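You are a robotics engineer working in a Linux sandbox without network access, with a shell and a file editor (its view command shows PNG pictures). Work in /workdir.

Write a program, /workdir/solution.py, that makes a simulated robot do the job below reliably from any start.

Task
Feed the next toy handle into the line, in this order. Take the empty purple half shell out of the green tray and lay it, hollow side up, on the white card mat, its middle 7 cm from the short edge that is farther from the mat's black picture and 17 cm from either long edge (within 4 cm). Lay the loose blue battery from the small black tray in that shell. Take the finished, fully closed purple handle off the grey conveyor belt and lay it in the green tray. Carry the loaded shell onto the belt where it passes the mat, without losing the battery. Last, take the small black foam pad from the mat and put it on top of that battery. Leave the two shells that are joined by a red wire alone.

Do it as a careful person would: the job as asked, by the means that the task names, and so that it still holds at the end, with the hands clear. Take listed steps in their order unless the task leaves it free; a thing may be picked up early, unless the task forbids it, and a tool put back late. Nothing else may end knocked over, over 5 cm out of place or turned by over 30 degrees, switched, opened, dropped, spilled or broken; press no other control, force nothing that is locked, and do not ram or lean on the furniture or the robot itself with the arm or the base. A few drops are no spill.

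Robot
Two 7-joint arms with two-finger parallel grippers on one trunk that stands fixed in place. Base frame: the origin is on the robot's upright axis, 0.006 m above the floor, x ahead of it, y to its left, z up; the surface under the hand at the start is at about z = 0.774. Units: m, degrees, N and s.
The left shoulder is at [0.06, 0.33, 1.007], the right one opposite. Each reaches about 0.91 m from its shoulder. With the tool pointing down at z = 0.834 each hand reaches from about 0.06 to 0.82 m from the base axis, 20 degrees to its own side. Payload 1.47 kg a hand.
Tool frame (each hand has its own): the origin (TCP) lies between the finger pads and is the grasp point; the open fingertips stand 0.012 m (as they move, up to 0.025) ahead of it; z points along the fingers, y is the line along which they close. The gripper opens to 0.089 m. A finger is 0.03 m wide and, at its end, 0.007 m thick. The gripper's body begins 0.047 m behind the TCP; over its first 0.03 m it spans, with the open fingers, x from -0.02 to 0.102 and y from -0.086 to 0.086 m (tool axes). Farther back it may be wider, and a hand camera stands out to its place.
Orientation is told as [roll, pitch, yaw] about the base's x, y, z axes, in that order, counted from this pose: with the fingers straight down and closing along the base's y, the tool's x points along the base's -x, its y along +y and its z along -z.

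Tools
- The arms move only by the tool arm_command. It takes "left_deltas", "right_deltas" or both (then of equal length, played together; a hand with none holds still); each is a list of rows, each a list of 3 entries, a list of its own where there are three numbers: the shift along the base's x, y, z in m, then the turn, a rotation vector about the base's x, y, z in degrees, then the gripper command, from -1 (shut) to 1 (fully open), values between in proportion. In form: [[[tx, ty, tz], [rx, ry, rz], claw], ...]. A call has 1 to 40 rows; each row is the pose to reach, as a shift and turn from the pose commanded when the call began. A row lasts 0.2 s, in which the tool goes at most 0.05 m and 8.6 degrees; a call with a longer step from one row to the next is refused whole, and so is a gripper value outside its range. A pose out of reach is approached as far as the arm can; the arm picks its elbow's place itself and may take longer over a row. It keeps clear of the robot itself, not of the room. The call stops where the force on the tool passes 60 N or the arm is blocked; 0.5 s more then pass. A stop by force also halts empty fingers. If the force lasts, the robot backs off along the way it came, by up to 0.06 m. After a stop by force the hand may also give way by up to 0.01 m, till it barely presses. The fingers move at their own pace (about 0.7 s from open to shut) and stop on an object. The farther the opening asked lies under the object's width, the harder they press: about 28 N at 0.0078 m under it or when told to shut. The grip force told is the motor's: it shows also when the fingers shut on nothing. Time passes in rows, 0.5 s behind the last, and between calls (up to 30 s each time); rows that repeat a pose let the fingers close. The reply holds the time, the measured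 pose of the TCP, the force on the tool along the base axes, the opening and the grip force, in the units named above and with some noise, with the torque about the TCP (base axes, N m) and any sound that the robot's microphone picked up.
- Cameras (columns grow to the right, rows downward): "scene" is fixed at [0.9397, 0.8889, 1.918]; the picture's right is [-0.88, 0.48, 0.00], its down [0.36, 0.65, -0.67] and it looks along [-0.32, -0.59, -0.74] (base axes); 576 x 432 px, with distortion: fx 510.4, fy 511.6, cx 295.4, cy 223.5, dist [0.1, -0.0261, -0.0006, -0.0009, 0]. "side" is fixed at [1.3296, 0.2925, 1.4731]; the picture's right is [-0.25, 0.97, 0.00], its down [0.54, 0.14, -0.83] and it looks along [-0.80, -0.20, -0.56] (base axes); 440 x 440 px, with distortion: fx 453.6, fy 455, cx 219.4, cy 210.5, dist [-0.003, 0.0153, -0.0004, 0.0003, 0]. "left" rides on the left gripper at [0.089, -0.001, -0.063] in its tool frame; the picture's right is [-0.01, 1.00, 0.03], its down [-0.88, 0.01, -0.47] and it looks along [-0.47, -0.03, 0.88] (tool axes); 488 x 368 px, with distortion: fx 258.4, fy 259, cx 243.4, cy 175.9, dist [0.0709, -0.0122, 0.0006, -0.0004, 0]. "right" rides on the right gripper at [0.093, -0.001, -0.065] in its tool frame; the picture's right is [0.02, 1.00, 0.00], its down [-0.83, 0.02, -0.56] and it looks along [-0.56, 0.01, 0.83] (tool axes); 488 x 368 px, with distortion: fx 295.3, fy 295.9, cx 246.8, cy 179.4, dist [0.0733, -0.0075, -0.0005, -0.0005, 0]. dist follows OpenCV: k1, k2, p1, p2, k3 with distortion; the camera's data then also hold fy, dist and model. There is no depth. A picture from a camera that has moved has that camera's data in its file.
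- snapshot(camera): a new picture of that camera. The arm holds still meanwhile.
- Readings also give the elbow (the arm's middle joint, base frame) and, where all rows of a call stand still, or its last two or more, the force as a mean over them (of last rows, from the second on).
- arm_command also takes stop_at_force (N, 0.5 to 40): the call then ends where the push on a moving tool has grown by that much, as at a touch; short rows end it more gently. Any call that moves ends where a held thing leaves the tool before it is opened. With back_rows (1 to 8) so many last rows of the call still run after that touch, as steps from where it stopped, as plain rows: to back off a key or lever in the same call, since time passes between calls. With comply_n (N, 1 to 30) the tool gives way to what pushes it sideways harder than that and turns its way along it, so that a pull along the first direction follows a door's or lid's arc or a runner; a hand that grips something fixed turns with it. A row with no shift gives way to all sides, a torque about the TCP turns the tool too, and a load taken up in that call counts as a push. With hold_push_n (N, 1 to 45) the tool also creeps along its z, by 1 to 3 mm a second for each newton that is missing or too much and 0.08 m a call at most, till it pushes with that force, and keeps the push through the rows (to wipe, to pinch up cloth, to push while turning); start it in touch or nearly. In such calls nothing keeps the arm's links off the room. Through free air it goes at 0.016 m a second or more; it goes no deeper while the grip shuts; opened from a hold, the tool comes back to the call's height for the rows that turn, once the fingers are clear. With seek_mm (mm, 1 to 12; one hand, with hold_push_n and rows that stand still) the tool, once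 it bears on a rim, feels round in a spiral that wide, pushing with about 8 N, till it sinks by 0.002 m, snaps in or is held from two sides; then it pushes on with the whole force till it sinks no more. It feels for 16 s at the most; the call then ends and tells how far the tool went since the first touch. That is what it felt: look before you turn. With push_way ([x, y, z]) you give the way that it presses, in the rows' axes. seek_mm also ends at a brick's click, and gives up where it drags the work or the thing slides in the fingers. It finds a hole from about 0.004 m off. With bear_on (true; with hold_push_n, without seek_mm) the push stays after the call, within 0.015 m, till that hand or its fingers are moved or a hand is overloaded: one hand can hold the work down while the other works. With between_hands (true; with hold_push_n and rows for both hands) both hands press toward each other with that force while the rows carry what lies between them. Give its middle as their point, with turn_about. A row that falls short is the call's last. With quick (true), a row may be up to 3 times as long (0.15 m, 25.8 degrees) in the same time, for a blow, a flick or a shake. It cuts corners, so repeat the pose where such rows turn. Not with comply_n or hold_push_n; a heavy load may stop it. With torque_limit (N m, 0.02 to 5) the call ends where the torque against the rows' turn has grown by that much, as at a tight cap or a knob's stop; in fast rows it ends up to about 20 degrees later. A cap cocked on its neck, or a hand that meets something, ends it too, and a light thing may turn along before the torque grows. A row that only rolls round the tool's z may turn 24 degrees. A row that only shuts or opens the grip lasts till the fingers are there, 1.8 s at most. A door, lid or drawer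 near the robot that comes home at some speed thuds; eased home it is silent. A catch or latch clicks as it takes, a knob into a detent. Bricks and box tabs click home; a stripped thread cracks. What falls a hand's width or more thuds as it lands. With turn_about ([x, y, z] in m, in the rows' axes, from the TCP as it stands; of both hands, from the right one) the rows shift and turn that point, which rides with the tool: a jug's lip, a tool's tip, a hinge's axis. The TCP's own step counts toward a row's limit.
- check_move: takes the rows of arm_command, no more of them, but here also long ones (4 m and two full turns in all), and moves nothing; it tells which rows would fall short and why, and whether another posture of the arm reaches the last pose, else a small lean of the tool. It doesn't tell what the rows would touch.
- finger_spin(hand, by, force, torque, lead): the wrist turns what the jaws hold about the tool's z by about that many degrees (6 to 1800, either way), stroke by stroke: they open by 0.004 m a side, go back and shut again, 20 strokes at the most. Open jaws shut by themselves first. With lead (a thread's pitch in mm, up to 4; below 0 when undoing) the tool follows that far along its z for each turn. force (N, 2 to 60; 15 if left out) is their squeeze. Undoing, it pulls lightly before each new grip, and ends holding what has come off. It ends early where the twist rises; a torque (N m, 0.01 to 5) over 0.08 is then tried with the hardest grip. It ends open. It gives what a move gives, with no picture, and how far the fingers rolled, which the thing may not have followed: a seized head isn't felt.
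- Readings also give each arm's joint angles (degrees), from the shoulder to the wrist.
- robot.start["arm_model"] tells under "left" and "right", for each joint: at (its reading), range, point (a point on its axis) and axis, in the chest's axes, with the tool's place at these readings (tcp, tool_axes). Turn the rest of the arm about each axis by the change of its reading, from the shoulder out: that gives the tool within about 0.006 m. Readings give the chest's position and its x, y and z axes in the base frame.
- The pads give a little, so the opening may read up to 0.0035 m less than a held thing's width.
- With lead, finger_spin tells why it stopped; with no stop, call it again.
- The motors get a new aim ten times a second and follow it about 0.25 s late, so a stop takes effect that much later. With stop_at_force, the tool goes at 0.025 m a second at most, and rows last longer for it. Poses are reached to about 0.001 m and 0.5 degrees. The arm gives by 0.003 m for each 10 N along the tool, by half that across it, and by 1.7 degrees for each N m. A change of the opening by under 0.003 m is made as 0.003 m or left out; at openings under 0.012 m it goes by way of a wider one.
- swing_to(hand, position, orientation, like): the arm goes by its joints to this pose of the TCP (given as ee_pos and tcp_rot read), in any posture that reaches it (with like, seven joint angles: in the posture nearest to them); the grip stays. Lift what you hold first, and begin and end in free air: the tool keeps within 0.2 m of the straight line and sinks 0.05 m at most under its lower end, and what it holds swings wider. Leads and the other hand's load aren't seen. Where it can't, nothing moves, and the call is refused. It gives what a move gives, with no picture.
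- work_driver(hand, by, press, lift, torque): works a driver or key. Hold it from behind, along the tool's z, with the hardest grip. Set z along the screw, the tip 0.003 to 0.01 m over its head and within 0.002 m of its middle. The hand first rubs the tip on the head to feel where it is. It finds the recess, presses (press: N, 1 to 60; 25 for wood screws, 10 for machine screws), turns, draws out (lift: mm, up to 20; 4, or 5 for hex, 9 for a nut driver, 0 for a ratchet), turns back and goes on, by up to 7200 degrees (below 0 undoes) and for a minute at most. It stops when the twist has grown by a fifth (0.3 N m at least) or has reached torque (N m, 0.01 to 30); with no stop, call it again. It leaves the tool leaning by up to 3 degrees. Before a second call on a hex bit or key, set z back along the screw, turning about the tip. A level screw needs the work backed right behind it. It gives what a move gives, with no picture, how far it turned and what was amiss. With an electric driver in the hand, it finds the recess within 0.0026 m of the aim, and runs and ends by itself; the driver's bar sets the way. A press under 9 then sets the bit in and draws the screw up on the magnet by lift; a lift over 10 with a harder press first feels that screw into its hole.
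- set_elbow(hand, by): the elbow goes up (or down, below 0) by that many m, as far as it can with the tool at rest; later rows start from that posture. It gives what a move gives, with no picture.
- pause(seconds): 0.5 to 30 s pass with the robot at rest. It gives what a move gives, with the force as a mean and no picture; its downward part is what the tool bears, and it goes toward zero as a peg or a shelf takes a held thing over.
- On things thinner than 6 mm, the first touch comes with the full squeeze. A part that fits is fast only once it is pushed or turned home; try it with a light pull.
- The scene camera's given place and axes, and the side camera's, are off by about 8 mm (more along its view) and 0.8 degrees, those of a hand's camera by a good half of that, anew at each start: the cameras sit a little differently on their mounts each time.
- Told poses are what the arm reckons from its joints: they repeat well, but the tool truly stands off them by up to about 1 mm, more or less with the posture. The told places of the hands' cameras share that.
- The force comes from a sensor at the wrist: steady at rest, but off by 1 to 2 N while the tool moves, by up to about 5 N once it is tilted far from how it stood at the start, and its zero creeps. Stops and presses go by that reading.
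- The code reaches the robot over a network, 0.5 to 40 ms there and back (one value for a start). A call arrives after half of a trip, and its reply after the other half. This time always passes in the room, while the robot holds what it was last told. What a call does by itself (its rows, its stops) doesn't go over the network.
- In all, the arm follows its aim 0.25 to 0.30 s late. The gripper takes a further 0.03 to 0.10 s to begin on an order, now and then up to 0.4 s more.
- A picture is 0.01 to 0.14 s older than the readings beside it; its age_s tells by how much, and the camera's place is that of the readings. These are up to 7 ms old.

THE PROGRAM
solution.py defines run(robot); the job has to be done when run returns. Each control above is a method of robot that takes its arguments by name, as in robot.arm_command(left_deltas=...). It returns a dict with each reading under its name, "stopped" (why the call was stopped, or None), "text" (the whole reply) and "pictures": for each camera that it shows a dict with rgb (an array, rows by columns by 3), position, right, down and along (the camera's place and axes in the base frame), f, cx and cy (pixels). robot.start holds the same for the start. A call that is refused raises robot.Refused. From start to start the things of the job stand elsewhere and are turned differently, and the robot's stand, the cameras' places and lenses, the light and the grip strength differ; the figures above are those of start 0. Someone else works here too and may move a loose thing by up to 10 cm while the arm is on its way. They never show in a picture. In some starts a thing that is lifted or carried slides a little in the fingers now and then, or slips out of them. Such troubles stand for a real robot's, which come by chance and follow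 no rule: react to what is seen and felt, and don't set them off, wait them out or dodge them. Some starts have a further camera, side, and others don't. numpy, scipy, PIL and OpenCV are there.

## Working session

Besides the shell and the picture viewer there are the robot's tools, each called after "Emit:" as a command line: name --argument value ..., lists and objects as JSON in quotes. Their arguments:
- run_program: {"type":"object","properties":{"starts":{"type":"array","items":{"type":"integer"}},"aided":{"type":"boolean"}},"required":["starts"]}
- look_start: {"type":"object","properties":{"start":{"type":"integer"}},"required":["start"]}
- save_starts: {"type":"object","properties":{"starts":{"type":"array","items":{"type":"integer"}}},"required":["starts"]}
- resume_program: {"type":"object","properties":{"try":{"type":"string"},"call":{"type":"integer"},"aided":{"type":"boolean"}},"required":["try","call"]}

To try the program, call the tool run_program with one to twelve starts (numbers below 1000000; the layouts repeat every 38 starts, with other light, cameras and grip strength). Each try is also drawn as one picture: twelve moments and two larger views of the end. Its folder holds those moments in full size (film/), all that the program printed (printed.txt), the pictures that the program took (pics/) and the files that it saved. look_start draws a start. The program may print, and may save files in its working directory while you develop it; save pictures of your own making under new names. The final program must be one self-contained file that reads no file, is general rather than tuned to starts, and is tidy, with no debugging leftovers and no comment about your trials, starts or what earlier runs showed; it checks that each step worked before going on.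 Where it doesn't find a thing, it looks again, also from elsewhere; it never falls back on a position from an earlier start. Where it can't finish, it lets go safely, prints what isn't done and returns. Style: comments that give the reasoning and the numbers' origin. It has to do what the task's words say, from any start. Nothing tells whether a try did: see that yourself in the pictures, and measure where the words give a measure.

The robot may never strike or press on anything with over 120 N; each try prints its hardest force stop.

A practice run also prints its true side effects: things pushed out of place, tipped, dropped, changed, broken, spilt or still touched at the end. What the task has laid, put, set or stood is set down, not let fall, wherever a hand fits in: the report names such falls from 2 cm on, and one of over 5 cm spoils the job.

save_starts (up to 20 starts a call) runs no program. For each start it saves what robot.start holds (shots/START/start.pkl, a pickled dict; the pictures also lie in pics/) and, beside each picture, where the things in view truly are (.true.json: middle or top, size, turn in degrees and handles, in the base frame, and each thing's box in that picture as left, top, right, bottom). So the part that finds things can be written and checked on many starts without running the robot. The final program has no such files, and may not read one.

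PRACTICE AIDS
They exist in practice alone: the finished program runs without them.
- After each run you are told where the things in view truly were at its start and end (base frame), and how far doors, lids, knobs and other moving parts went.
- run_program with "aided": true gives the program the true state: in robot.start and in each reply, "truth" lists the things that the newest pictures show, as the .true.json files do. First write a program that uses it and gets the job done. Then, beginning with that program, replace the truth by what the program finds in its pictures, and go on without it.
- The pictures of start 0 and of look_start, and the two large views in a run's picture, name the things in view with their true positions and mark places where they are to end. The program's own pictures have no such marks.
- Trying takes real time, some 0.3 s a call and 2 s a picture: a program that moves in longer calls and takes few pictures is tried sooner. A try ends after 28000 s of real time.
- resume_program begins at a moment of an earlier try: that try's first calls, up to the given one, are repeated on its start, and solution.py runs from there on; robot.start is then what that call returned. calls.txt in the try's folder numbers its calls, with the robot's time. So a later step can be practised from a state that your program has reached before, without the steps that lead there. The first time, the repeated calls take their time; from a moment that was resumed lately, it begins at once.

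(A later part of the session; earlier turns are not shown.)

Emit:
run_program --starts '[3801,3803,3804,3805,3806,3807,3808,3809,3810,3811]'

```text
start 3801: the program ran to its end; ended at 275 s after 184 calls; force stops 0; side effects: none; picture: runs/024_start3801/film.png
truly, at the start (base frame, m): spare back shell middle [0.475, -0.294, 0.794], turned -101.0 degrees; card mat top [0.418, 0.208, 0.786], turned -92.0 degrees; spare battery middle [0.395, -0.103, 0.794], turned 101.0 degrees; finished handle number eleven middle [0.762, 0.05, 0.801], turned -66.0 degrees; shell tray top [0.449, -0.349, 0.786], turned -101.0 degrees; conveyor belt top [0.74, 0.142, 0.784], turned -94.0 degrees; foam pad middle [0.467, 0.298, 0.792]; wire tool rest middle [0.439, -0.193, 0.811], turned -92.0 degrees; small parts tray middle [0.425, -0.108, 0.794], turned -94.0 degrees; toy handle number one power button middle [0.441, 0.133, 0.809], slid to -0.0 (shut 0.0, open 0.001); toy handle number one mode button middle [0.425, 0.133, 0.808], slid to -0.0 (shut 0.0, open 0.001); toy handle number one plus button middle [0.412, 0.133, 0.808], slid to -0.0 (shut 0.0, open 0.001); toy handle number one minus button middle [0.399, 0.132, 0.807], slid to -0.0 (shut 0.0, open 0.001); front shell middle [0.418, 0.133, 0.798], turned -89.0 degrees; battery middle [0.436, 0.178, 0.797], turned -85.0 degrees; shell tray middle [0.449, -0.349, 0.807], turned -101.0 degrees
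truly, at the end (base frame, m): spare back shell middle [0.728, 0.25, 0.791], turned -2.0 degrees; card mat top [0.418, 0.208, 0.786], turned -92.0 degrees; spare battery middle [0.728, 0.261, 0.793], turned 178.0 degrees; finished handle number eleven middle [0.454, -0.35, 0.804], turned -101.0 degrees; shell tray top [0.449, -0.349, 0.786], turned -101.0 degrees; conveyor belt top [0.74, 0.142, 0.784], turned -94.0 degrees; foam pad middle [0.726, 0.263, 0.806]; direction switch middle [0.394, -0.638, 0.857], turned to -30.0 degrees (shut -30.0, open 30.0); main switch middle [0.391, -0.688, 0.857], turned to 45.0 degrees (shut -45.0, open 45.0); speed dial middle [0.397, -0.588, 0.857], turned to 0.0 degrees (shut -90.0, open 90.0); emergency stop knob middle [0.442, -0.686, 0.868], slid to 0.0 (shut 0.0, open 0.008); stop button middle [0.4, -0.533, 0.852], slid to -0.0 (shut 0.0, open 0.004); crumpled wad of tape middle [0.306, 0.487, 0.837], turned -22.0 degrees; reset button middle [0.449, -0.572, 0.852], slid to -0.0 (shut 0.0, open 0.004); start button middle [0.403, -0.494, 0.852], slid to -0.0 (shut 0.0, open 0.004); round parts dish middle [0.454, 0.721, 0.843], turned -94.0 degrees
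truly, parts that move: toy handle number one power button slides from 0 (shut) to 1 (open) mm: -0 at the start, -0 to -0 on the way, -0 at the end; toy handle number one mode button slides from 0 (shut) to 1 (open) mm: -0 at the start, -0 to -0 on the way, -0 at the end; toy handle number one plus button slides from 0 (shut) to 1 (open) mm: -0 at the start, -0 to -0 on the way, -0 at the end; toy handle number one minus button slides from 0 (shut) to 1 (open) mm: -0 at the start, -0 to -0 on the way, -0 at the end; start button slides from 0 (shut) to 4 (open) mm: -0 at the start, -0 to -0 on the way, -0 at the end; stop button slides from 0 (shut) to 4 (open) mm: -0 at the start, -0 to -0 on the way, -0 at the end; direction switch turns from -30 (shut) to 30 (open) degrees: -30 at the start, -30 to -30 on the way, -30 at the end; main switch turns from -45 (shut) to 45 (open) degrees: 45 at the start, 45 to 45 on the way, 45 at the end
All steps are done.

start 3803: the program ran to its end; ended at 278 s after 183 calls; force stops 0; side effects: none; picture: runs/024_start3803/film.png
truly, at the start (base frame, m): spare back shell middle [0.504, -0.35, 0.787], turned 105.0 degrees; card mat top [0.395, 0.255, 0.779], turned -85.0 degrees; spare battery middle [0.411, -0.058, 0.786], turned 112.0 degrees; finished handle number eleven middle [0.759, 0.139, 0.793], turned -58.0 degrees; shell tray top [0.503, -0.289, 0.779], turned 105.0 degrees; conveyor belt top [0.723, 0.229, 0.776], turned -87.0 degrees; foam pad middle [0.433, 0.351, 0.784]; toy handle number one power button middle [0.426, 0.184, 0.802], slid to -0.0 (shut 0.0, open 0.001); toy handle number one mode button middle [0.411, 0.182, 0.801], slid to -0.0 (shut 0.0, open 0.001); toy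 handle number one plus button middle [0.398, 0.18, 0.8], slid to -0.0 (shut 0.0, open 0.001); toy handle number one minus button middle [0.385, 0.178, 0.8], slid to -0.0 (shut 0.0, open 0.001); front shell middle [0.404, 0.181, 0.79], turned -82.0 degrees; battery middle [0.416, 0.228, 0.79], turned -78.0 degrees; toy handle number one middle [0.405, 0.225, 0.786], turned -78.0 degrees; battery lead middle [0.38, 0.2, 0.789]; wire tool rest middle [0.462, -0.137, 0.804], turned -78.0 degrees
truly, at the end (base frame, m): spare back shell middle [0.717, 0.234, 0.784], turned 5.0 degrees; card mat top [0.395, 0.255, 0.779], turned -85.0 degrees; spare battery middle [0.716, 0.247, 0.785], turned 6.0 degrees; finished handle number eleven middle [0.505, -0.289, 0.796], turned -103.0 degrees; shell tray top [0.503, -0.288, 0.779], turned 105.0 degrees; conveyor belt top [0.723, 0.229, 0.776], turned -87.0 degrees; foam pad middle [0.713, 0.248, 0.798]; crumpled wad of tape middle [0.25, 0.519, 0.83], turned -15.0 degrees; round parts dish middle [0.369, 0.769, 0.835], turned -87.0 degrees; foam tray middle [0.381, 0.647, 0.803], turned -83.0 degrees; main switch middle [0.476, -0.637, 0.85], turned to 45.0 degrees (shut -45.0, open 45.0); direction switch middle [0.473, -0.587, 0.85], turned to -30.0 degrees (shut -30.0, open 30.0); speed dial middle [0.47, -0.538, 0.85], turned to 0.0 degrees (shut -90.0, open 90.0); emergency stop knob middle [0.527, -0.629, 0.861], slid to 0.0 (shut 0.0, open 0.008); flat strip of tape middle [0.253, 0.491, 0.779], turned -102.0 degrees; stop button middle [0.467, -0.483, 0.845], slid to -0.0 (shut 0.0, open 0.004)
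truly, parts that move: toy handle number one power button slides from 0 (shut) to 1 (open) mm: -0 at the start, -0 to -0 on the way, -0 at the end; toy handle number one mode button slides from 0 (shut) to 1 (open) mm: -0 at the start, -0 to -0 on the way, -0 at the end; toy handle number one plus button slides from 0 (shut) to 1 (open) mm: -0 at the start, -0 to -0 on the way, -0 at the end; toy handle number one minus button slides from 0 (shut) to 1 (open) mm: -0 at the start, -0 to -0 on the way, -0 at the end; start button slides from 0 (shut) to 4 (open) mm: -0 at the start, -0 to -0 on the way, -0 at the end; stop button slides from 0 (shut) to 4 (open) mm: -0 at the start, -0 to -0 on the way, -0 at the end; main switch turns from -45 (shut) to 45 (open) degrees: 45 at the start, 45 to 45 on the way, 45 at the end; direction switch turns from -30 (shut) to 30 (open) degrees: -30 at the start, -30 to -30 on the way, -30 at the end
All steps are done.

start 3804: the program ran to its end; ended at 284 s after 184 calls; force stops 0; side effects: none; picture: runs/024_start3804/film.png
truly, at the start (base frame, m): spare back shell middle [0.385, -0.39, 0.784], turned 97.0 degrees; card mat top [0.37, 0.213, 0.776], turned -88.0 degrees; spare battery middle [0.376, -0.096, 0.784], turned -96.0 degrees; finished handle number eleven middle [0.72, 0.061, 0.791], turned -69.0 degrees; shell tray top [0.392, -0.33, 0.777], turned 97.0 degrees; conveyor belt top [0.696, 0.17, 0.774], turned -90.0 degrees; foam pad middle [0.413, 0.306, 0.782]; toy handle number one mode button middle [0.382, 0.139, 0.799], slid to -0.0 (shut 0.0, open 0.001); toy handle number one power button middle [0.397, 0.14, 0.799], slid to -0.0 (shut 0.0, open 0.001); toy handle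 number one plus button middle [0.369, 0.138, 0.798], slid to -0.0 (shut 0.0, open 0.001); toy handle number one minus button middle [0.356, 0.136, 0.797], slid to -0.0 (shut 0.0, open 0.001); front shell middle [0.375, 0.138, 0.788], turned -85.0 degrees; wire tool rest middle [0.413, -0.183, 0.801], turned -88.0 degrees; battery lead middle [0.351, 0.159, 0.786]; battery middle [0.389, 0.184, 0.788], turned -81.0 degrees; toy handle number one middle [0.378, 0.182, 0.784], turned -81.0 degrees
truly, at the end (base frame, m): spare back shell middle [0.69, 0.175, 0.781], turned -178.0 degrees; card mat top [0.37, 0.213, 0.776], turned -88.0 degrees; spare battery middle [0.69, 0.162, 0.783], turned 2.0 degrees; finished handle number eleven middle [0.382, -0.334, 0.794], turned -110.0 degrees; shell tray top [0.391, -0.331, 0.777], turned 98.0 degrees; conveyor belt top [0.696, 0.17, 0.774], turned -90.0 degrees; foam pad middle [0.692, 0.157, 0.796]; direction switch middle [0.404, -0.633, 0.848], turned to -30.0 degrees (shut -30.0, open 30.0); main switch middle [0.404, -0.683, 0.848], turned to 45.0 degrees (shut -45.0, open 45.0); speed dial middle [0.404, -0.583, 0.848], turned to 0.0 degrees (shut -90.0, open 90.0); round parts dish middle [0.37, 0.727, 0.833], turned -90.0 degrees; stop button middle [0.403, -0.528, 0.842], slid to -0.0 (shut 0.0, open 0.004); foam tray middle [0.375, 0.605, 0.8], turned -86.0 degrees; crumpled wad of tape middle [0.239, 0.483, 0.828], turned -18.0 degrees; reset button middle [0.455, -0.562, 0.842], slid to -0.0 (shut 0.0, open 0.004); start button middle [0.403, -0.488, 0.842], slid to -0.0 (shut 0.0, open 0.004)
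truly, parts that move: toy handle number one mode button slides from 0 (shut) to 1 (open) mm: -0 at the start, -0 to -0 on the way, -0 at the end; toy handle number one power button slides from 0 (shut) to 1 (open) mm: -0 at the start, -0 to -0 on the way, -0 at the end; toy handle number one plus button slides from 0 (shut) to 1 (open) mm: -0 at the start, -0 to -0 on the way, -0 at the end; toy handle number one minus button slides from 0 (shut) to 1 (open) mm: -0 at the start, -0 to -0 on the way, -0 at the end; start button slides from 0 (shut) to 4 (open) mm: -0 at the start, -0 to -0 on the way, -0 at the end; stop button slides from 0 (shut) to 4 (open) mm: -0 at the start, -0 to -0 on the way, -0 at the end; direction switch turns from -30 (shut) to 30 (open) degrees: -30 at the start, -30 to -30 on the way, -30 at the end; main switch turns from -45 (shut) to 45 (open) degrees: 45 at the start, 45 to 45 on the way, 45 at the end
All steps are done.

start 3805: the program ran to its end; ended at 327 s after 211 calls; force stops 0; side effects: none; picture: runs/024_start3805/film.png
truly, at the start (base frame, m): spare back shell middle [0.324, -0.246, 0.791], turned -94.0 degrees; card mat top [0.404, 0.25, 0.783], turned -92.0 degrees; spare battery middle [0.391, -0.067, 0.79], turned -81.0 degrees; finished handle number eleven middle [0.733, 0.079, 0.797], turned -73.0 degrees; shell tray top [0.305, -0.304, 0.783], turned -94.0 degrees; conveyor belt top [0.726, 0.182, 0.78], turned -94.0 degrees; foam pad middle [0.454, 0.34, 0.788]; toy handle number one power button middle [0.426, 0.176, 0.806], slid to -0.0 (shut 0.0, open 0.001); toy handle number one mode button middle [0.411, 0.176, 0.805], slid to -0.0 (shut 0.0, open 0.001); toy handle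 number one plus button middle [0.397, 0.175, 0.804], slid to -0.0 (shut 0.0, open 0.001); toy handle number one minus button middle [0.384, 0.175, 0.804], slid to -0.0 (shut 0.0, open 0.001); front shell middle [0.404, 0.176, 0.794], turned -89.0 degrees; battery middle [0.421, 0.22, 0.794], turned -85.0 degrees; battery lead middle [0.382, 0.198, 0.793]; toy handle number one middle [0.41, 0.219, 0.79], turned -85.0 degrees; wire tool rest middle [0.419, -0.163, 0.808], turned -95.0 degrees
truly, at the end (base frame, m): spare back shell middle [0.726, 0.239, 0.788], turned 178.0 degrees; card mat top [0.404, 0.25, 0.783], turned -92.0 degrees; spare battery middle [0.726, 0.229, 0.79], turned 177.0 degrees; finished handle number eleven middle [0.309, -0.304, 0.8], turned -94.0 degrees; shell tray top [0.305, -0.304, 0.783], turned -94.0 degrees; conveyor belt top [0.726, 0.182, 0.78], turned -94.0 degrees; foam pad middle [0.728, 0.224, 0.802]; main switch middle [0.371, -0.645, 0.854], turned to 45.0 degrees (shut -45.0, open 45.0); direction switch middle [0.374, -0.595, 0.854], turned to -30.0 degrees (shut -30.0, open 30.0); emergency stop knob middle [0.422, -0.644, 0.864], slid to 0.0 (shut 0.0, open 0.008); speed dial middle [0.377, -0.545, 0.854], turned to 0.0 degrees (shut -90.0, open 90.0); crumpled wad of tape middle [0.294, 0.53, 0.834], turned -22.0 degrees; stop button middle [0.381, -0.491, 0.849], slid to -0.0 (shut 0.0, open 0.004); reset button middle [0.43, -0.529, 0.849], slid to -0.0 (shut 0.0, open 0.004); round parts dish middle [0.444, 0.763, 0.839], turned -94.0 degrees; foam tray middle [0.439, 0.641, 0.807], turned -91.0 degrees
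truly, parts that move: toy handle number one power button slides from 0 (shut) to 1 (open) mm: -0 at the start, -0 to -0 on the way, -0 at the end; toy handle number one mode button slides from 0 (shut) to 1 (open) mm: -0 at the start, -0 to -0 on the way, -0 at the end; toy handle number one plus button slides from 0 (shut) to 1 (open) mm: -0 at the start, -0 to -0 on the way, -0 at the end; toy handle number one minus button slides from 0 (shut) to 1 (open) mm: -0 at the start, -0 to -0 on the way, -0 at the end; start button slides from 0 (shut) to 4 (open) mm: -0 at the start, -0 to -0 on the way, -0 at the end; stop button slides from 0 (shut) to 4 (open) mm: -0 at the start, -0 to -0 on the way, -0 at the end; reset button slides from 0 (shut) to 4 (open) mm: -0 at the start, -0 to -0 on the way, -0 at the end; main switch turns from -45 (shut) to 45 (open) degrees: 45 at the start, 45 to 45 on the way, 45 at the end
Trying again: the pad was moved
All steps are done.

start 3806: the program ran to its end; ended at 298 s after 198 calls; force stops 0; side effects: none; picture: runs/024_start3806/film.png
truly, at the start (base frame, m): spare back shell middle [0.419, -0.383, 0.79], turned 75.0 degrees; card mat top [0.442, 0.228, 0.782], turned -94.0 degrees; spare battery middle [0.408, -0.07, 0.789], turned 79.0 degrees; finished handle number eleven middle [0.762, 0.058, 0.797], turned -75.0 degrees; shell tray top [0.449, -0.33, 0.782], turned 75.0 degrees; conveyor belt top [0.761, 0.15, 0.78], turned -96.0 degrees; foam pad middle [0.494, 0.316, 0.788]; wire tool rest middle [0.442, -0.171, 0.807], turned -94.0 degrees; toy handle number one minus button middle [0.419, 0.153, 0.803], slid to -0.0 (shut 0.0, open 0.001); toy handle number one plus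 button middle [0.432, 0.153, 0.804], slid to -0.0 (shut 0.0, open 0.001); shell tray middle [0.449, -0.33, 0.803], turned 75.0 degrees; toy handle number one mode button middle [0.446, 0.153, 0.804], slid to -0.0 (shut 0.0, open 0.001); toy handle number one power button middle [0.461, 0.153, 0.805], slid to -0.0 (shut 0.0, open 0.001); front shell middle [0.439, 0.153, 0.794], turned -91.0 degrees; battery lead middle [0.417, 0.176, 0.792]; small parts tray middle [0.428, -0.085, 0.789], turned -99.0 degrees
truly, at the end (base frame, m): spare back shell middle [0.734, 0.257, 0.787], turned -4.0 degrees; card mat top [0.442, 0.228, 0.782], turned -94.0 degrees; spare battery middle [0.734, 0.267, 0.789], turned 176.0 degrees; finished handle number eleven middle [0.452, -0.333, 0.8], turned -134.0 degrees; shell tray top [0.449, -0.33, 0.782], turned 75.0 degrees; conveyor belt top [0.761, 0.15, 0.78], turned -96.0 degrees; foam pad middle [0.732, 0.269, 0.801]; main switch middle [0.379, -0.666, 0.853], turned to 45.0 degrees (shut -45.0, open 45.0); direction switch middle [0.384, -0.616, 0.853], turned to -30.0 degrees (shut -30.0, open 30.0); speed dial middle [0.389, -0.567, 0.853], turned to 0.0 degrees (shut -90.0, open 90.0); emergency stop knob middle [0.431, -0.666, 0.864], slid to 0.0 (shut 0.0, open 0.008); crumpled wad of tape middle [0.34, 0.511, 0.833], turned -24.0 degrees; stop button middle [0.395, -0.512, 0.848], slid to -0.0 (shut 0.0, open 0.004); reset button middle [0.442, -0.552, 0.848], slid to -0.0 (shut 0.0, open 0.004); start button middle [0.399, -0.472, 0.848], slid to -0.0 (shut 0.0, open 0.004); round parts dish middle [0.497, 0.739, 0.839], turned -96.0 degrees
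truly, parts that move: toy handle number one minus button slides from 0 (shut) to 1 (open) mm: -0 at the start, -0 to -0 on the way, -0 at the end; toy handle number one plus button slides from 0 (shut) to 1 (open) mm: -0 at the start, -0 to -0 on the way, -0 at the end; toy handle number one mode button slides from 0 (shut) to 1 (open) mm: -0 at the start, -0 to -0 on the way, -0 at the end; toy handle number one power button slides from 0 (shut) to 1 (open) mm: -0 at the start, -0 to -0 on the way, -0 at the end; start button slides from 0 (shut) to 4 (open) mm: -0 at the start, -0 to -0 on the way, -0 at the end; stop button slides from 0 (shut) to 4 (open) mm: -0 at the start, -0 to -0 on the way, -0 at the end; main switch turns from -45 (shut) to 45 (open) degrees: 45 at the start, 45 to 45 on the way, 45 at the end; direction switch turns from -30 (shut) to 30 (open) degrees: -30 at the start, -30 to -30 on the way, -30 at the end
All steps are done.

start 3807: the program ran to its end; ended at 282 s after 183 calls; force stops 0; side effects: none; picture: runs/024_start3807/film.png
truly, at the start (base frame, m): spare back shell middle [0.538, -0.27, 0.798], turned -96.0 degrees; card mat top [0.432, 0.226, 0.79], turned -86.0 degrees; spare battery middle [0.44, -0.077, 0.798], turned 102.0 degrees; finished handle number eleven middle [0.776, 0.09, 0.805], turned -56.0 degrees; shell tray top [0.517, -0.327, 0.791], turned -96.0 degrees; conveyor belt top [0.759, 0.194, 0.788], turned -88.0 degrees; foam pad middle [0.472, 0.321, 0.796]; toy handle number one mode button middle [0.447, 0.152, 0.812], slid to -0.0 (shut 0.0, open 0.001); toy handle number one power button middle [0.462, 0.154, 0.813], slid to -0.0 (shut 0.0, open 0.001); toy handle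 number one plus button middle [0.434, 0.151, 0.812], slid to -0.0 (shut 0.0, open 0.001); toy handle number one minus button middle [0.421, 0.149, 0.811], slid to -0.0 (shut 0.0, open 0.001); front shell middle [0.44, 0.152, 0.802], turned -83.0 degrees; battery lead middle [0.416, 0.171, 0.8]; battery middle [0.453, 0.198, 0.802], turned -79.0 degrees; toy handle number one middle [0.441, 0.196, 0.798], turned -79.0 degrees; crumpled wad of tape middle [0.335, -0.034, 0.792], turned -126.0 degrees
truly, at the end (base frame, m): spare back shell middle [0.732, 0.3, 0.795], turned 4.0 degrees; card mat top [0.432, 0.226, 0.79], turned -86.0 degrees; spare battery middle [0.731, 0.311, 0.797], turned -176.0 degrees; finished handle number eleven middle [0.525, -0.326, 0.808], turned -96.0 degrees; shell tray top [0.518, -0.325, 0.791], turned -96.0 degrees; conveyor belt top [0.759, 0.194, 0.788], turned -88.0 degrees; foam pad middle [0.729, 0.31, 0.809]; round parts dish middle [0.415, 0.74, 0.847], turned -88.0 degrees; crumpled wad of tape middle [0.292, 0.492, 0.841], turned -16.0 degrees; foam tray middle [0.424, 0.618, 0.814], turned -84.0 degrees; speed dial middle [0.493, -0.568, 0.861], turned to 0.0 degrees (shut -90.0, open 90.0); stop button middle [0.491, -0.513, 0.856], slid to -0.0 (shut 0.0, open 0.004); start button middle [0.489, -0.473, 0.856], slid to -0.0 (shut 0.0, open 0.004); reset button middle [0.544, -0.546, 0.856], slid to -0.0 (shut 0.0, open 0.004); foam tray middle [0.402, 0.868, 0.814], turned -85.0 degrees; front shell middle [0.401, 0.92, 0.827], turned -82.0 degrees
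truly, parts that move: toy handle number one mode button slides from 0 (shut) to 1 (open) mm: -0 at the start, -0 to -0 on the way, -0 at the end; toy handle number one power button slides from 0 (shut) to 1 (open) mm: -0 at the start, -0 to -0 on the way, -0 at the end; toy handle number one plus button slides from 0 (shut) to 1 (open) mm: -0 at the start, -0 to -0 on the way, -0 at the end; toy handle number one minus button slides from 0 (shut) to 1 (open) mm: -0 at the start, -0 to -0 on the way, -0 at the end; start button slides from 0 (shut) to 4 (open) mm: -0 at the start, -0 to -0 on the way, -0 at the end; stop button slides from 0 (shut) to 4 (open) mm: -0 at the start, -0 to -0 on the way, -0 at the end; speed dial turns from -90 (shut) to 90 (open) degrees: 0 at the start, 0 to 0 on the way, 0 at the end; reset button slides from 0 (shut) to 4 (open) mm: -0 at the start, -0 to -0 on the way, -0 at the end
All steps are done.

start 3808: the program ran to its end; ended at 293 s after 190 calls; force stops 0; side effects: none; picture: runs/024_start3808/film.png
truly, at the start (base frame, m): spare back shell middle [0.436, -0.234, 0.793], turned -95.0 degrees; card mat top [0.434, 0.255, 0.785], turned -91.0 degrees; spare battery middle [0.413, -0.063, 0.792], turned 91.0 degrees; finished handle number eleven middle [0.763, 0.088, 0.799], turned -58.0 degrees; shell tray top [0.417, -0.292, 0.785], turned -95.0 degrees; conveyor belt top [0.757, 0.193, 0.782], turned -93.0 degrees; foam pad middle [0.482, 0.346, 0.791]; toy handle number one power button middle [0.458, 0.181, 0.808], slid to -0.0 (shut 0.0, open 0.001); toy handle number one mode button middle [0.442, 0.181, 0.807], slid to -0.0 (shut 0.0, open 0.001); toy handle number one plus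 button middle [0.429, 0.18, 0.807], slid to -0.0 (shut 0.0, open 0.001); toy handle number one minus button middle [0.416, 0.18, 0.806], slid to -0.0 (shut 0.0, open 0.001); front shell middle [0.435, 0.18, 0.796], turned -88.0 degrees; battery lead middle [0.413, 0.202, 0.795]; battery middle [0.452, 0.225, 0.796], turned -84.0 degrees; toy handle number one middle [0.44, 0.224, 0.792], turned -84.0 degrees; wire tool rest middle [0.45, -0.145, 0.81], turned -92.0 degrees
truly, at the end (base frame, m): spare back shell middle [0.736, 0.3, 0.79], turned -1.0 degrees; card mat top [0.434, 0.255, 0.785], turned -91.0 degrees; spare battery middle [0.736, 0.31, 0.792], turned 179.0 degrees; finished handle number eleven middle [0.42, -0.292, 0.802], turned -95.0 degrees; shell tray top [0.417, -0.292, 0.785], turned -95.0 degrees; conveyor belt top [0.757, 0.193, 0.782], turned -93.0 degrees; foam pad middle [0.735, 0.317, 0.806]; main switch middle [0.418, -0.641, 0.856], turned to 45.0 degrees (shut -45.0, open 45.0); direction switch middle [0.42, -0.591, 0.856], turned to -30.0 degrees (shut -30.0, open 30.0); crumpled wad of tape middle [0.319, 0.533, 0.836], turned -21.0 degrees; emergency stop knob middle [0.469, -0.638, 0.867], slid to 0.0 (shut 0.0, open 0.008); speed dial middle [0.423, -0.541, 0.856], turned to 0.0 degrees (shut -90.0, open 90.0); stop button middle [0.425, -0.486, 0.851], slid to -0.0 (shut 0.0, open 0.004); round parts dish middle [0.464, 0.769, 0.842], turned -93.0 degrees; reset button middle [0.475, -0.523, 0.851], slid to -0.0 (shut 0.0, open 0.004); foam tray middle [0.462, 0.646, 0.809], turned -90.0 degrees
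truly, parts that move: toy handle number one power button slides from 0 (shut) to 1 (open) mm: -0 at the start, -0 to -0 on the way, -0 at the end; toy handle number one mode button slides from 0 (shut) to 1 (open) mm: -0 at the start, -0 to -0 on the way, -0 at the end; toy handle number one plus button slides from 0 (shut) to 1 (open) mm: -0 at the start, -0 to -0 on the way, -0 at the end; toy handle number one minus button slides from 0 (shut) to 1 (open) mm: -0 at the start, -0 to -0 on the way, -0 at the end; start button slides from 0 (shut) to 4 (open) mm: -0 at the start, -0 to -0 on the way, -0 at the end; stop button slides from 0 (shut) to 4 (open) mm: -0 at the start, -0 to -0 on the way, -0 at the end; reset button slides from 0 (shut) to 4 (open) mm: -0 at the start, -0 to -0 on the way, -0 at the end; speed dial turns from -90 (shut) to 90 (open) degrees: 0 at the start, 0 to 0 on the way, 0 at the end
All steps are done.

start 3809: the program ran to its end; ended at 272 s after 173 calls; force stops 0; side effects: none; picture: runs/024_start3809/film.png
truly, at the start (base frame, m): spare back shell middle [0.391, -0.276, 0.79], turned -94.0 degrees; card mat top [0.431, 0.215, 0.782], turned -91.0 degrees; spare battery middle [0.405, -0.104, 0.79], turned 103.0 degrees; finished handle number eleven middle [0.758, 0.052, 0.797], turned -77.0 degrees; shell tray top [0.372, -0.333, 0.783], turned -94.0 degrees; conveyor belt top [0.754, 0.155, 0.78], turned -93.0 degrees; foam pad middle [0.478, 0.306, 0.788]; toy handle number one power button middle [0.454, 0.141, 0.805], slid to -0.0 (shut 0.0, open 0.001); toy handle number one mode button middle [0.439, 0.141, 0.805], slid to -0.0 (shut 0.0, open 0.001); toy handle number one plus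 button middle [0.426, 0.14, 0.804], slid to -0.0 (shut 0.0, open 0.001); toy handle number one minus button middle [0.412, 0.14, 0.804], slid to -0.0 (shut 0.0, open 0.001); front shell middle [0.432, 0.14, 0.794], turned -88.0 degrees; battery lead middle [0.409, 0.162, 0.792]; battery middle [0.448, 0.185, 0.794], turned -84.0 degrees; toy handle number one middle [0.437, 0.184, 0.79], turned -84.0 degrees; wire tool rest middle [0.459, -0.187, 0.808], turned -94.0 degrees
truly, at the end (base frame, m): spare back shell middle [0.732, 0.262, 0.787], turned -1.0 degrees; card mat top [0.431, 0.215, 0.782], turned -91.0 degrees; spare battery middle [0.732, 0.271, 0.789], turned 180.0 degrees; finished handle number eleven middle [0.377, -0.335, 0.8], turned -108.0 degrees; shell tray top [0.372, -0.333, 0.783], turned -94.0 degrees; conveyor belt top [0.754, 0.155, 0.78], turned -93.0 degrees; foam pad middle [0.73, 0.274, 0.802]; direction switch middle [0.42, -0.631, 0.854], turned to -30.0 degrees (shut -30.0, open 30.0); main switch middle [0.418, -0.681, 0.854], turned to 45.0 degrees (shut -45.0, open 45.0); speed dial middle [0.422, -0.581, 0.854], turned to 0.0 degrees (shut -90.0, open 90.0); emergency stop knob middle [0.469, -0.678, 0.864], slid to 0.0 (shut 0.0, open 0.008); crumpled wad of tape middle [0.314, 0.492, 0.834], turned -21.0 degrees; stop button middle [0.425, -0.526, 0.848], slid to -0.0 (shut 0.0, open 0.004); round parts dish middle [0.458, 0.729, 0.839], turned -93.0 degrees; reset button middle [0.474, -0.563, 0.848], slid to -0.0 (shut 0.0, open 0.004); start button middle [0.426, -0.486, 0.848], slid to -0.0 (shut 0.0, open 0.004)
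truly, parts that move: toy handle number one power button slides from 0 (shut) to 1 (open) mm: -0 at the start, -0 to -0 on the way, -0 at the end; toy handle number one mode button slides from 0 (shut) to 1 (open) mm: -0 at the start, -0 to -0 on the way, -0 at the end; toy handle number one plus button slides from 0 (shut) to 1 (open) mm: -0 at the start, -0 to -0 on the way, -0 at the end; toy handle number one minus button slides from 0 (shut) to 1 (open) mm: -0 at the start, -0 to -0 on the way, -0 at the end; start button slides from 0 (shut) to 4 (open) mm: -0 at the start, -0 to -0 on the way, -0 at the end; stop button slides from 0 (shut) to 4 (open) mm: -0 at the start, -0 to -0 on the way, -0 at the end; main switch turns from -45 (shut) to 45 (open) degrees: 45 at the start, 45 to 45 on the way, 45 at the end; direction switch turns from -30 (shut) to 30 (open) degrees: -30 at the start, -30 to -30 on the way, -30 at the end
All steps are done.

start 3810: the program ran to its end; ended at 286 s after 182 calls; force stops 0; side effects: none; picture: runs/024_start3810/film.png
truly, at the start (base frame, m): spare back shell middle [0.471, -0.284, 0.79], turned 87.0 degrees; card mat top [0.381, 0.309, 0.782], turned -83.0 degrees; spare battery middle [0.408, 0.017, 0.79], turned 103.0 degrees; finished handle number eleven middle [0.74, 0.204, 0.797], turned -53.0 degrees; shell tray top [0.489, -0.226, 0.782], turned 87.0 degrees; conveyor belt top [0.709, 0.294, 0.78], turned -85.0 degrees; foam pad middle [0.415, 0.406, 0.788]; toy handle number one power button middle [0.414, 0.24, 0.805], slid to -0.0 (shut 0.0, open 0.001); toy handle number one mode button middle [0.399, 0.237, 0.804], slid to -0.0 (shut 0.0, open 0.001); toy handle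 number one plus button middle [0.386, 0.234, 0.804], slid to -0.0 (shut 0.0, open 0.001); toy handle number one minus button middle [0.373, 0.232, 0.803], slid to -0.0 (shut 0.0, open 0.001); front shell middle [0.392, 0.236, 0.794], turned -80.0 degrees; battery lead middle [0.367, 0.254, 0.792]; battery middle [0.403, 0.283, 0.793], turned -76.0 degrees; wire tool rest middle [0.458, -0.082, 0.807], turned -83.0 degrees; toy handle number one middle [0.391, 0.28, 0.79], turned -76.0 degrees
truly, at the end (base frame, m): spare back shell middle [0.705, 0.3, 0.787], turned 7.0 degrees; card mat top [0.381, 0.309, 0.782], turned -83.0 degrees; spare battery middle [0.704, 0.312, 0.789], turned 7.0 degrees; finished handle number eleven middle [0.493, -0.227, 0.8], turned -93.0 degrees; shell tray top [0.489, -0.226, 0.782], turned 87.0 degrees; conveyor belt top [0.709, 0.294, 0.78], turned -85.0 degrees; foam pad middle [0.701, 0.313, 0.801]; crumpled wad of tape middle [0.227, 0.568, 0.833], turned -13.0 degrees; foam tray middle [0.353, 0.701, 0.806], turned -82.0 degrees; round parts dish middle [0.337, 0.822, 0.839], turned -85.0 degrees; direction switch middle [0.487, -0.53, 0.853], turned to -30.0 degrees (shut -30.0, open 30.0); speed dial middle [0.483, -0.48, 0.853], turned to 0.0 degrees (shut -90.0, open 90.0); padded hammer middle [0.41, 0.507, 0.799], turned 5.0 degrees; stop button middle [0.478, -0.425, 0.848], slid to -0.0 (shut 0.0, open 0.004); reset button middle [0.532, -0.456, 0.848], slid to -0.0 (shut 0.0, open 0.004); start button middle [0.474, -0.386, 0.848], slid to -0.0 (shut 0.0, open 0.004)
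truly, parts that move: toy handle number one power button slides from 0 (shut) to 1 (open) mm: -0 at the start, -0 to -0 on the way, -0 at the end; toy handle number one mode button slides from 0 (shut) to 1 (open) mm: -0 at the start, -0 to -0 on the way, -0 at the end; toy handle number one plus button slides from 0 (shut) to 1 (open) mm: -0 at the start, -0 to -0 on the way, -0 at the end; toy handle number one minus button slides from 0 (shut) to 1 (open) mm: -0 at the start, -0 to -0 on the way, -0 at the end; start button slides from 0 (shut) to 4 (open) mm: -0 at the start, -0 to -0 on the way, -0 at the end; stop button slides from 0 (shut) to 4 (open) mm: -0 at the start, -0 to -0 on the way, -0 at the end; reset button slides from 0 (shut) to 4 (open) mm: -0 at the start, -0 to -0 on the way, -0 at the end; speed dial turns from -90 (shut) to 90 (open) degrees: 0 at the start, 0 to 0 on the way, 0 at the end
All steps are done.

start 3811: the program ran to its end; ended at 299 s after 195 calls; force stops 0; side effects: none; picture: runs/024_start3811/film.png
truly, at the start (base frame, m): spare back shell middle [0.377, -0.22, 0.794], turned -83.0 degrees; card mat top [0.376, 0.278, 0.786], turned -83.0 degrees; spare battery middle [0.391, -0.027, 0.793], turned -78.0 degrees; finished handle number eleven middle [0.724, 0.164, 0.8], turned -54.0 degrees; shell tray top [0.369, -0.28, 0.786], turned -83.0 degrees; conveyor belt top [0.704, 0.262, 0.783], turned -85.0 degrees; foam pad middle [0.411, 0.375, 0.791]; toy handle number one power button middle [0.41, 0.208, 0.809], slid to -0.0 (shut 0.0, open 0.001); toy handle number one mode button middle [0.394, 0.205, 0.808], slid to -0.0 (shut 0.0, open 0.001); toy handle number one plus button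 middle [0.381, 0.203, 0.808], slid to -0.0 (shut 0.0, open 0.001); toy handle number one minus button middle [0.368, 0.201, 0.807], slid to -0.0 (shut 0.0, open 0.001); wire tool rest middle [0.455, -0.122, 0.811], turned -80.0 degrees; front shell middle [0.387, 0.204, 0.797], turned -80.0 degrees; battery middle [0.398, 0.251, 0.797], turned -76.0 degrees; toy handle number one middle [0.386, 0.248, 0.793], turned -76.0 degrees; battery lead middle [0.362, 0.223, 0.796]
truly, at the end (base frame, m): spare back shell middle [0.705, 0.268, 0.791], turned 7.0 degrees; card mat top [0.376, 0.278, 0.786], turned -83.0 degrees; spare battery middle [0.704, 0.28, 0.792], turned 7.0 degrees; finished handle number eleven middle [0.373, -0.28, 0.803], turned -83.0 degrees; shell tray top [0.369, -0.28, 0.786], turned -83.0 degrees; conveyor belt top [0.704, 0.262, 0.783], turned -85.0 degrees; foam pad middle [0.702, 0.283, 0.805]; crumpled wad of tape middle [0.223, 0.537, 0.837], turned -13.0 degrees; round parts dish middle [0.334, 0.791, 0.843], turned -85.0 degrees; foam tray middle [0.349, 0.669, 0.81], turned -82.0 degrees; main switch middle [0.485, -0.611, 0.857], turned to 45.0 degrees (shut -45.0, open 45.0); direction switch middle [0.48, -0.562, 0.857], turned to -30.0 degrees (shut -30.0, open 30.0); flat strip of tape middle [0.227, 0.509, 0.786], turned -100.0 degrees; speed dial middle [0.476, -0.512, 0.857], turned to 0.0 degrees (shut -90.0, open 90.0); emergency stop knob middle [0.535, -0.602, 0.868], slid to 0.0 (shut 0.0, open 0.008); stop button middle [0.471, -0.457, 0.852], slid to -0.0 (shut 0.0, open 0.004)
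truly, parts that move: toy handle number one power button slides from 0 (shut) to 1 (open) mm: -0 at the start, -0 to -0 on the way, -0 at the end; toy handle number one mode button slides from 0 (shut) to 1 (open) mm: -0 at the start, -0 to -0 on the way, -0 at the end; toy handle number one plus button slides from 0 (shut) to 1 (open) mm: -0 at the start, -0 to -0 on the way, -0 at the end; toy handle number one minus button slides from 0 (shut) to 1 (open) mm: -0 at the start, -0 to -0 on the way, -0 at the end; start button slides from 0 (shut) to 4 (open) mm: -0 at the start, -0 to -0 on the way, -0 at the end; stop button slides from 0 (shut) to 4 (open) mm: -0 at the start, -0 to -0 on the way, -0 at the end; main switch turns from -45 (shut) to 45 (open) degrees: 45 at the start, 45 to 45 on the way, 45 at the end; direction switch turns from -30 (shut) to 30 (open) degrees: -30 at the start, -30 to -30 on the way, -30 at the end
All steps are done.
```

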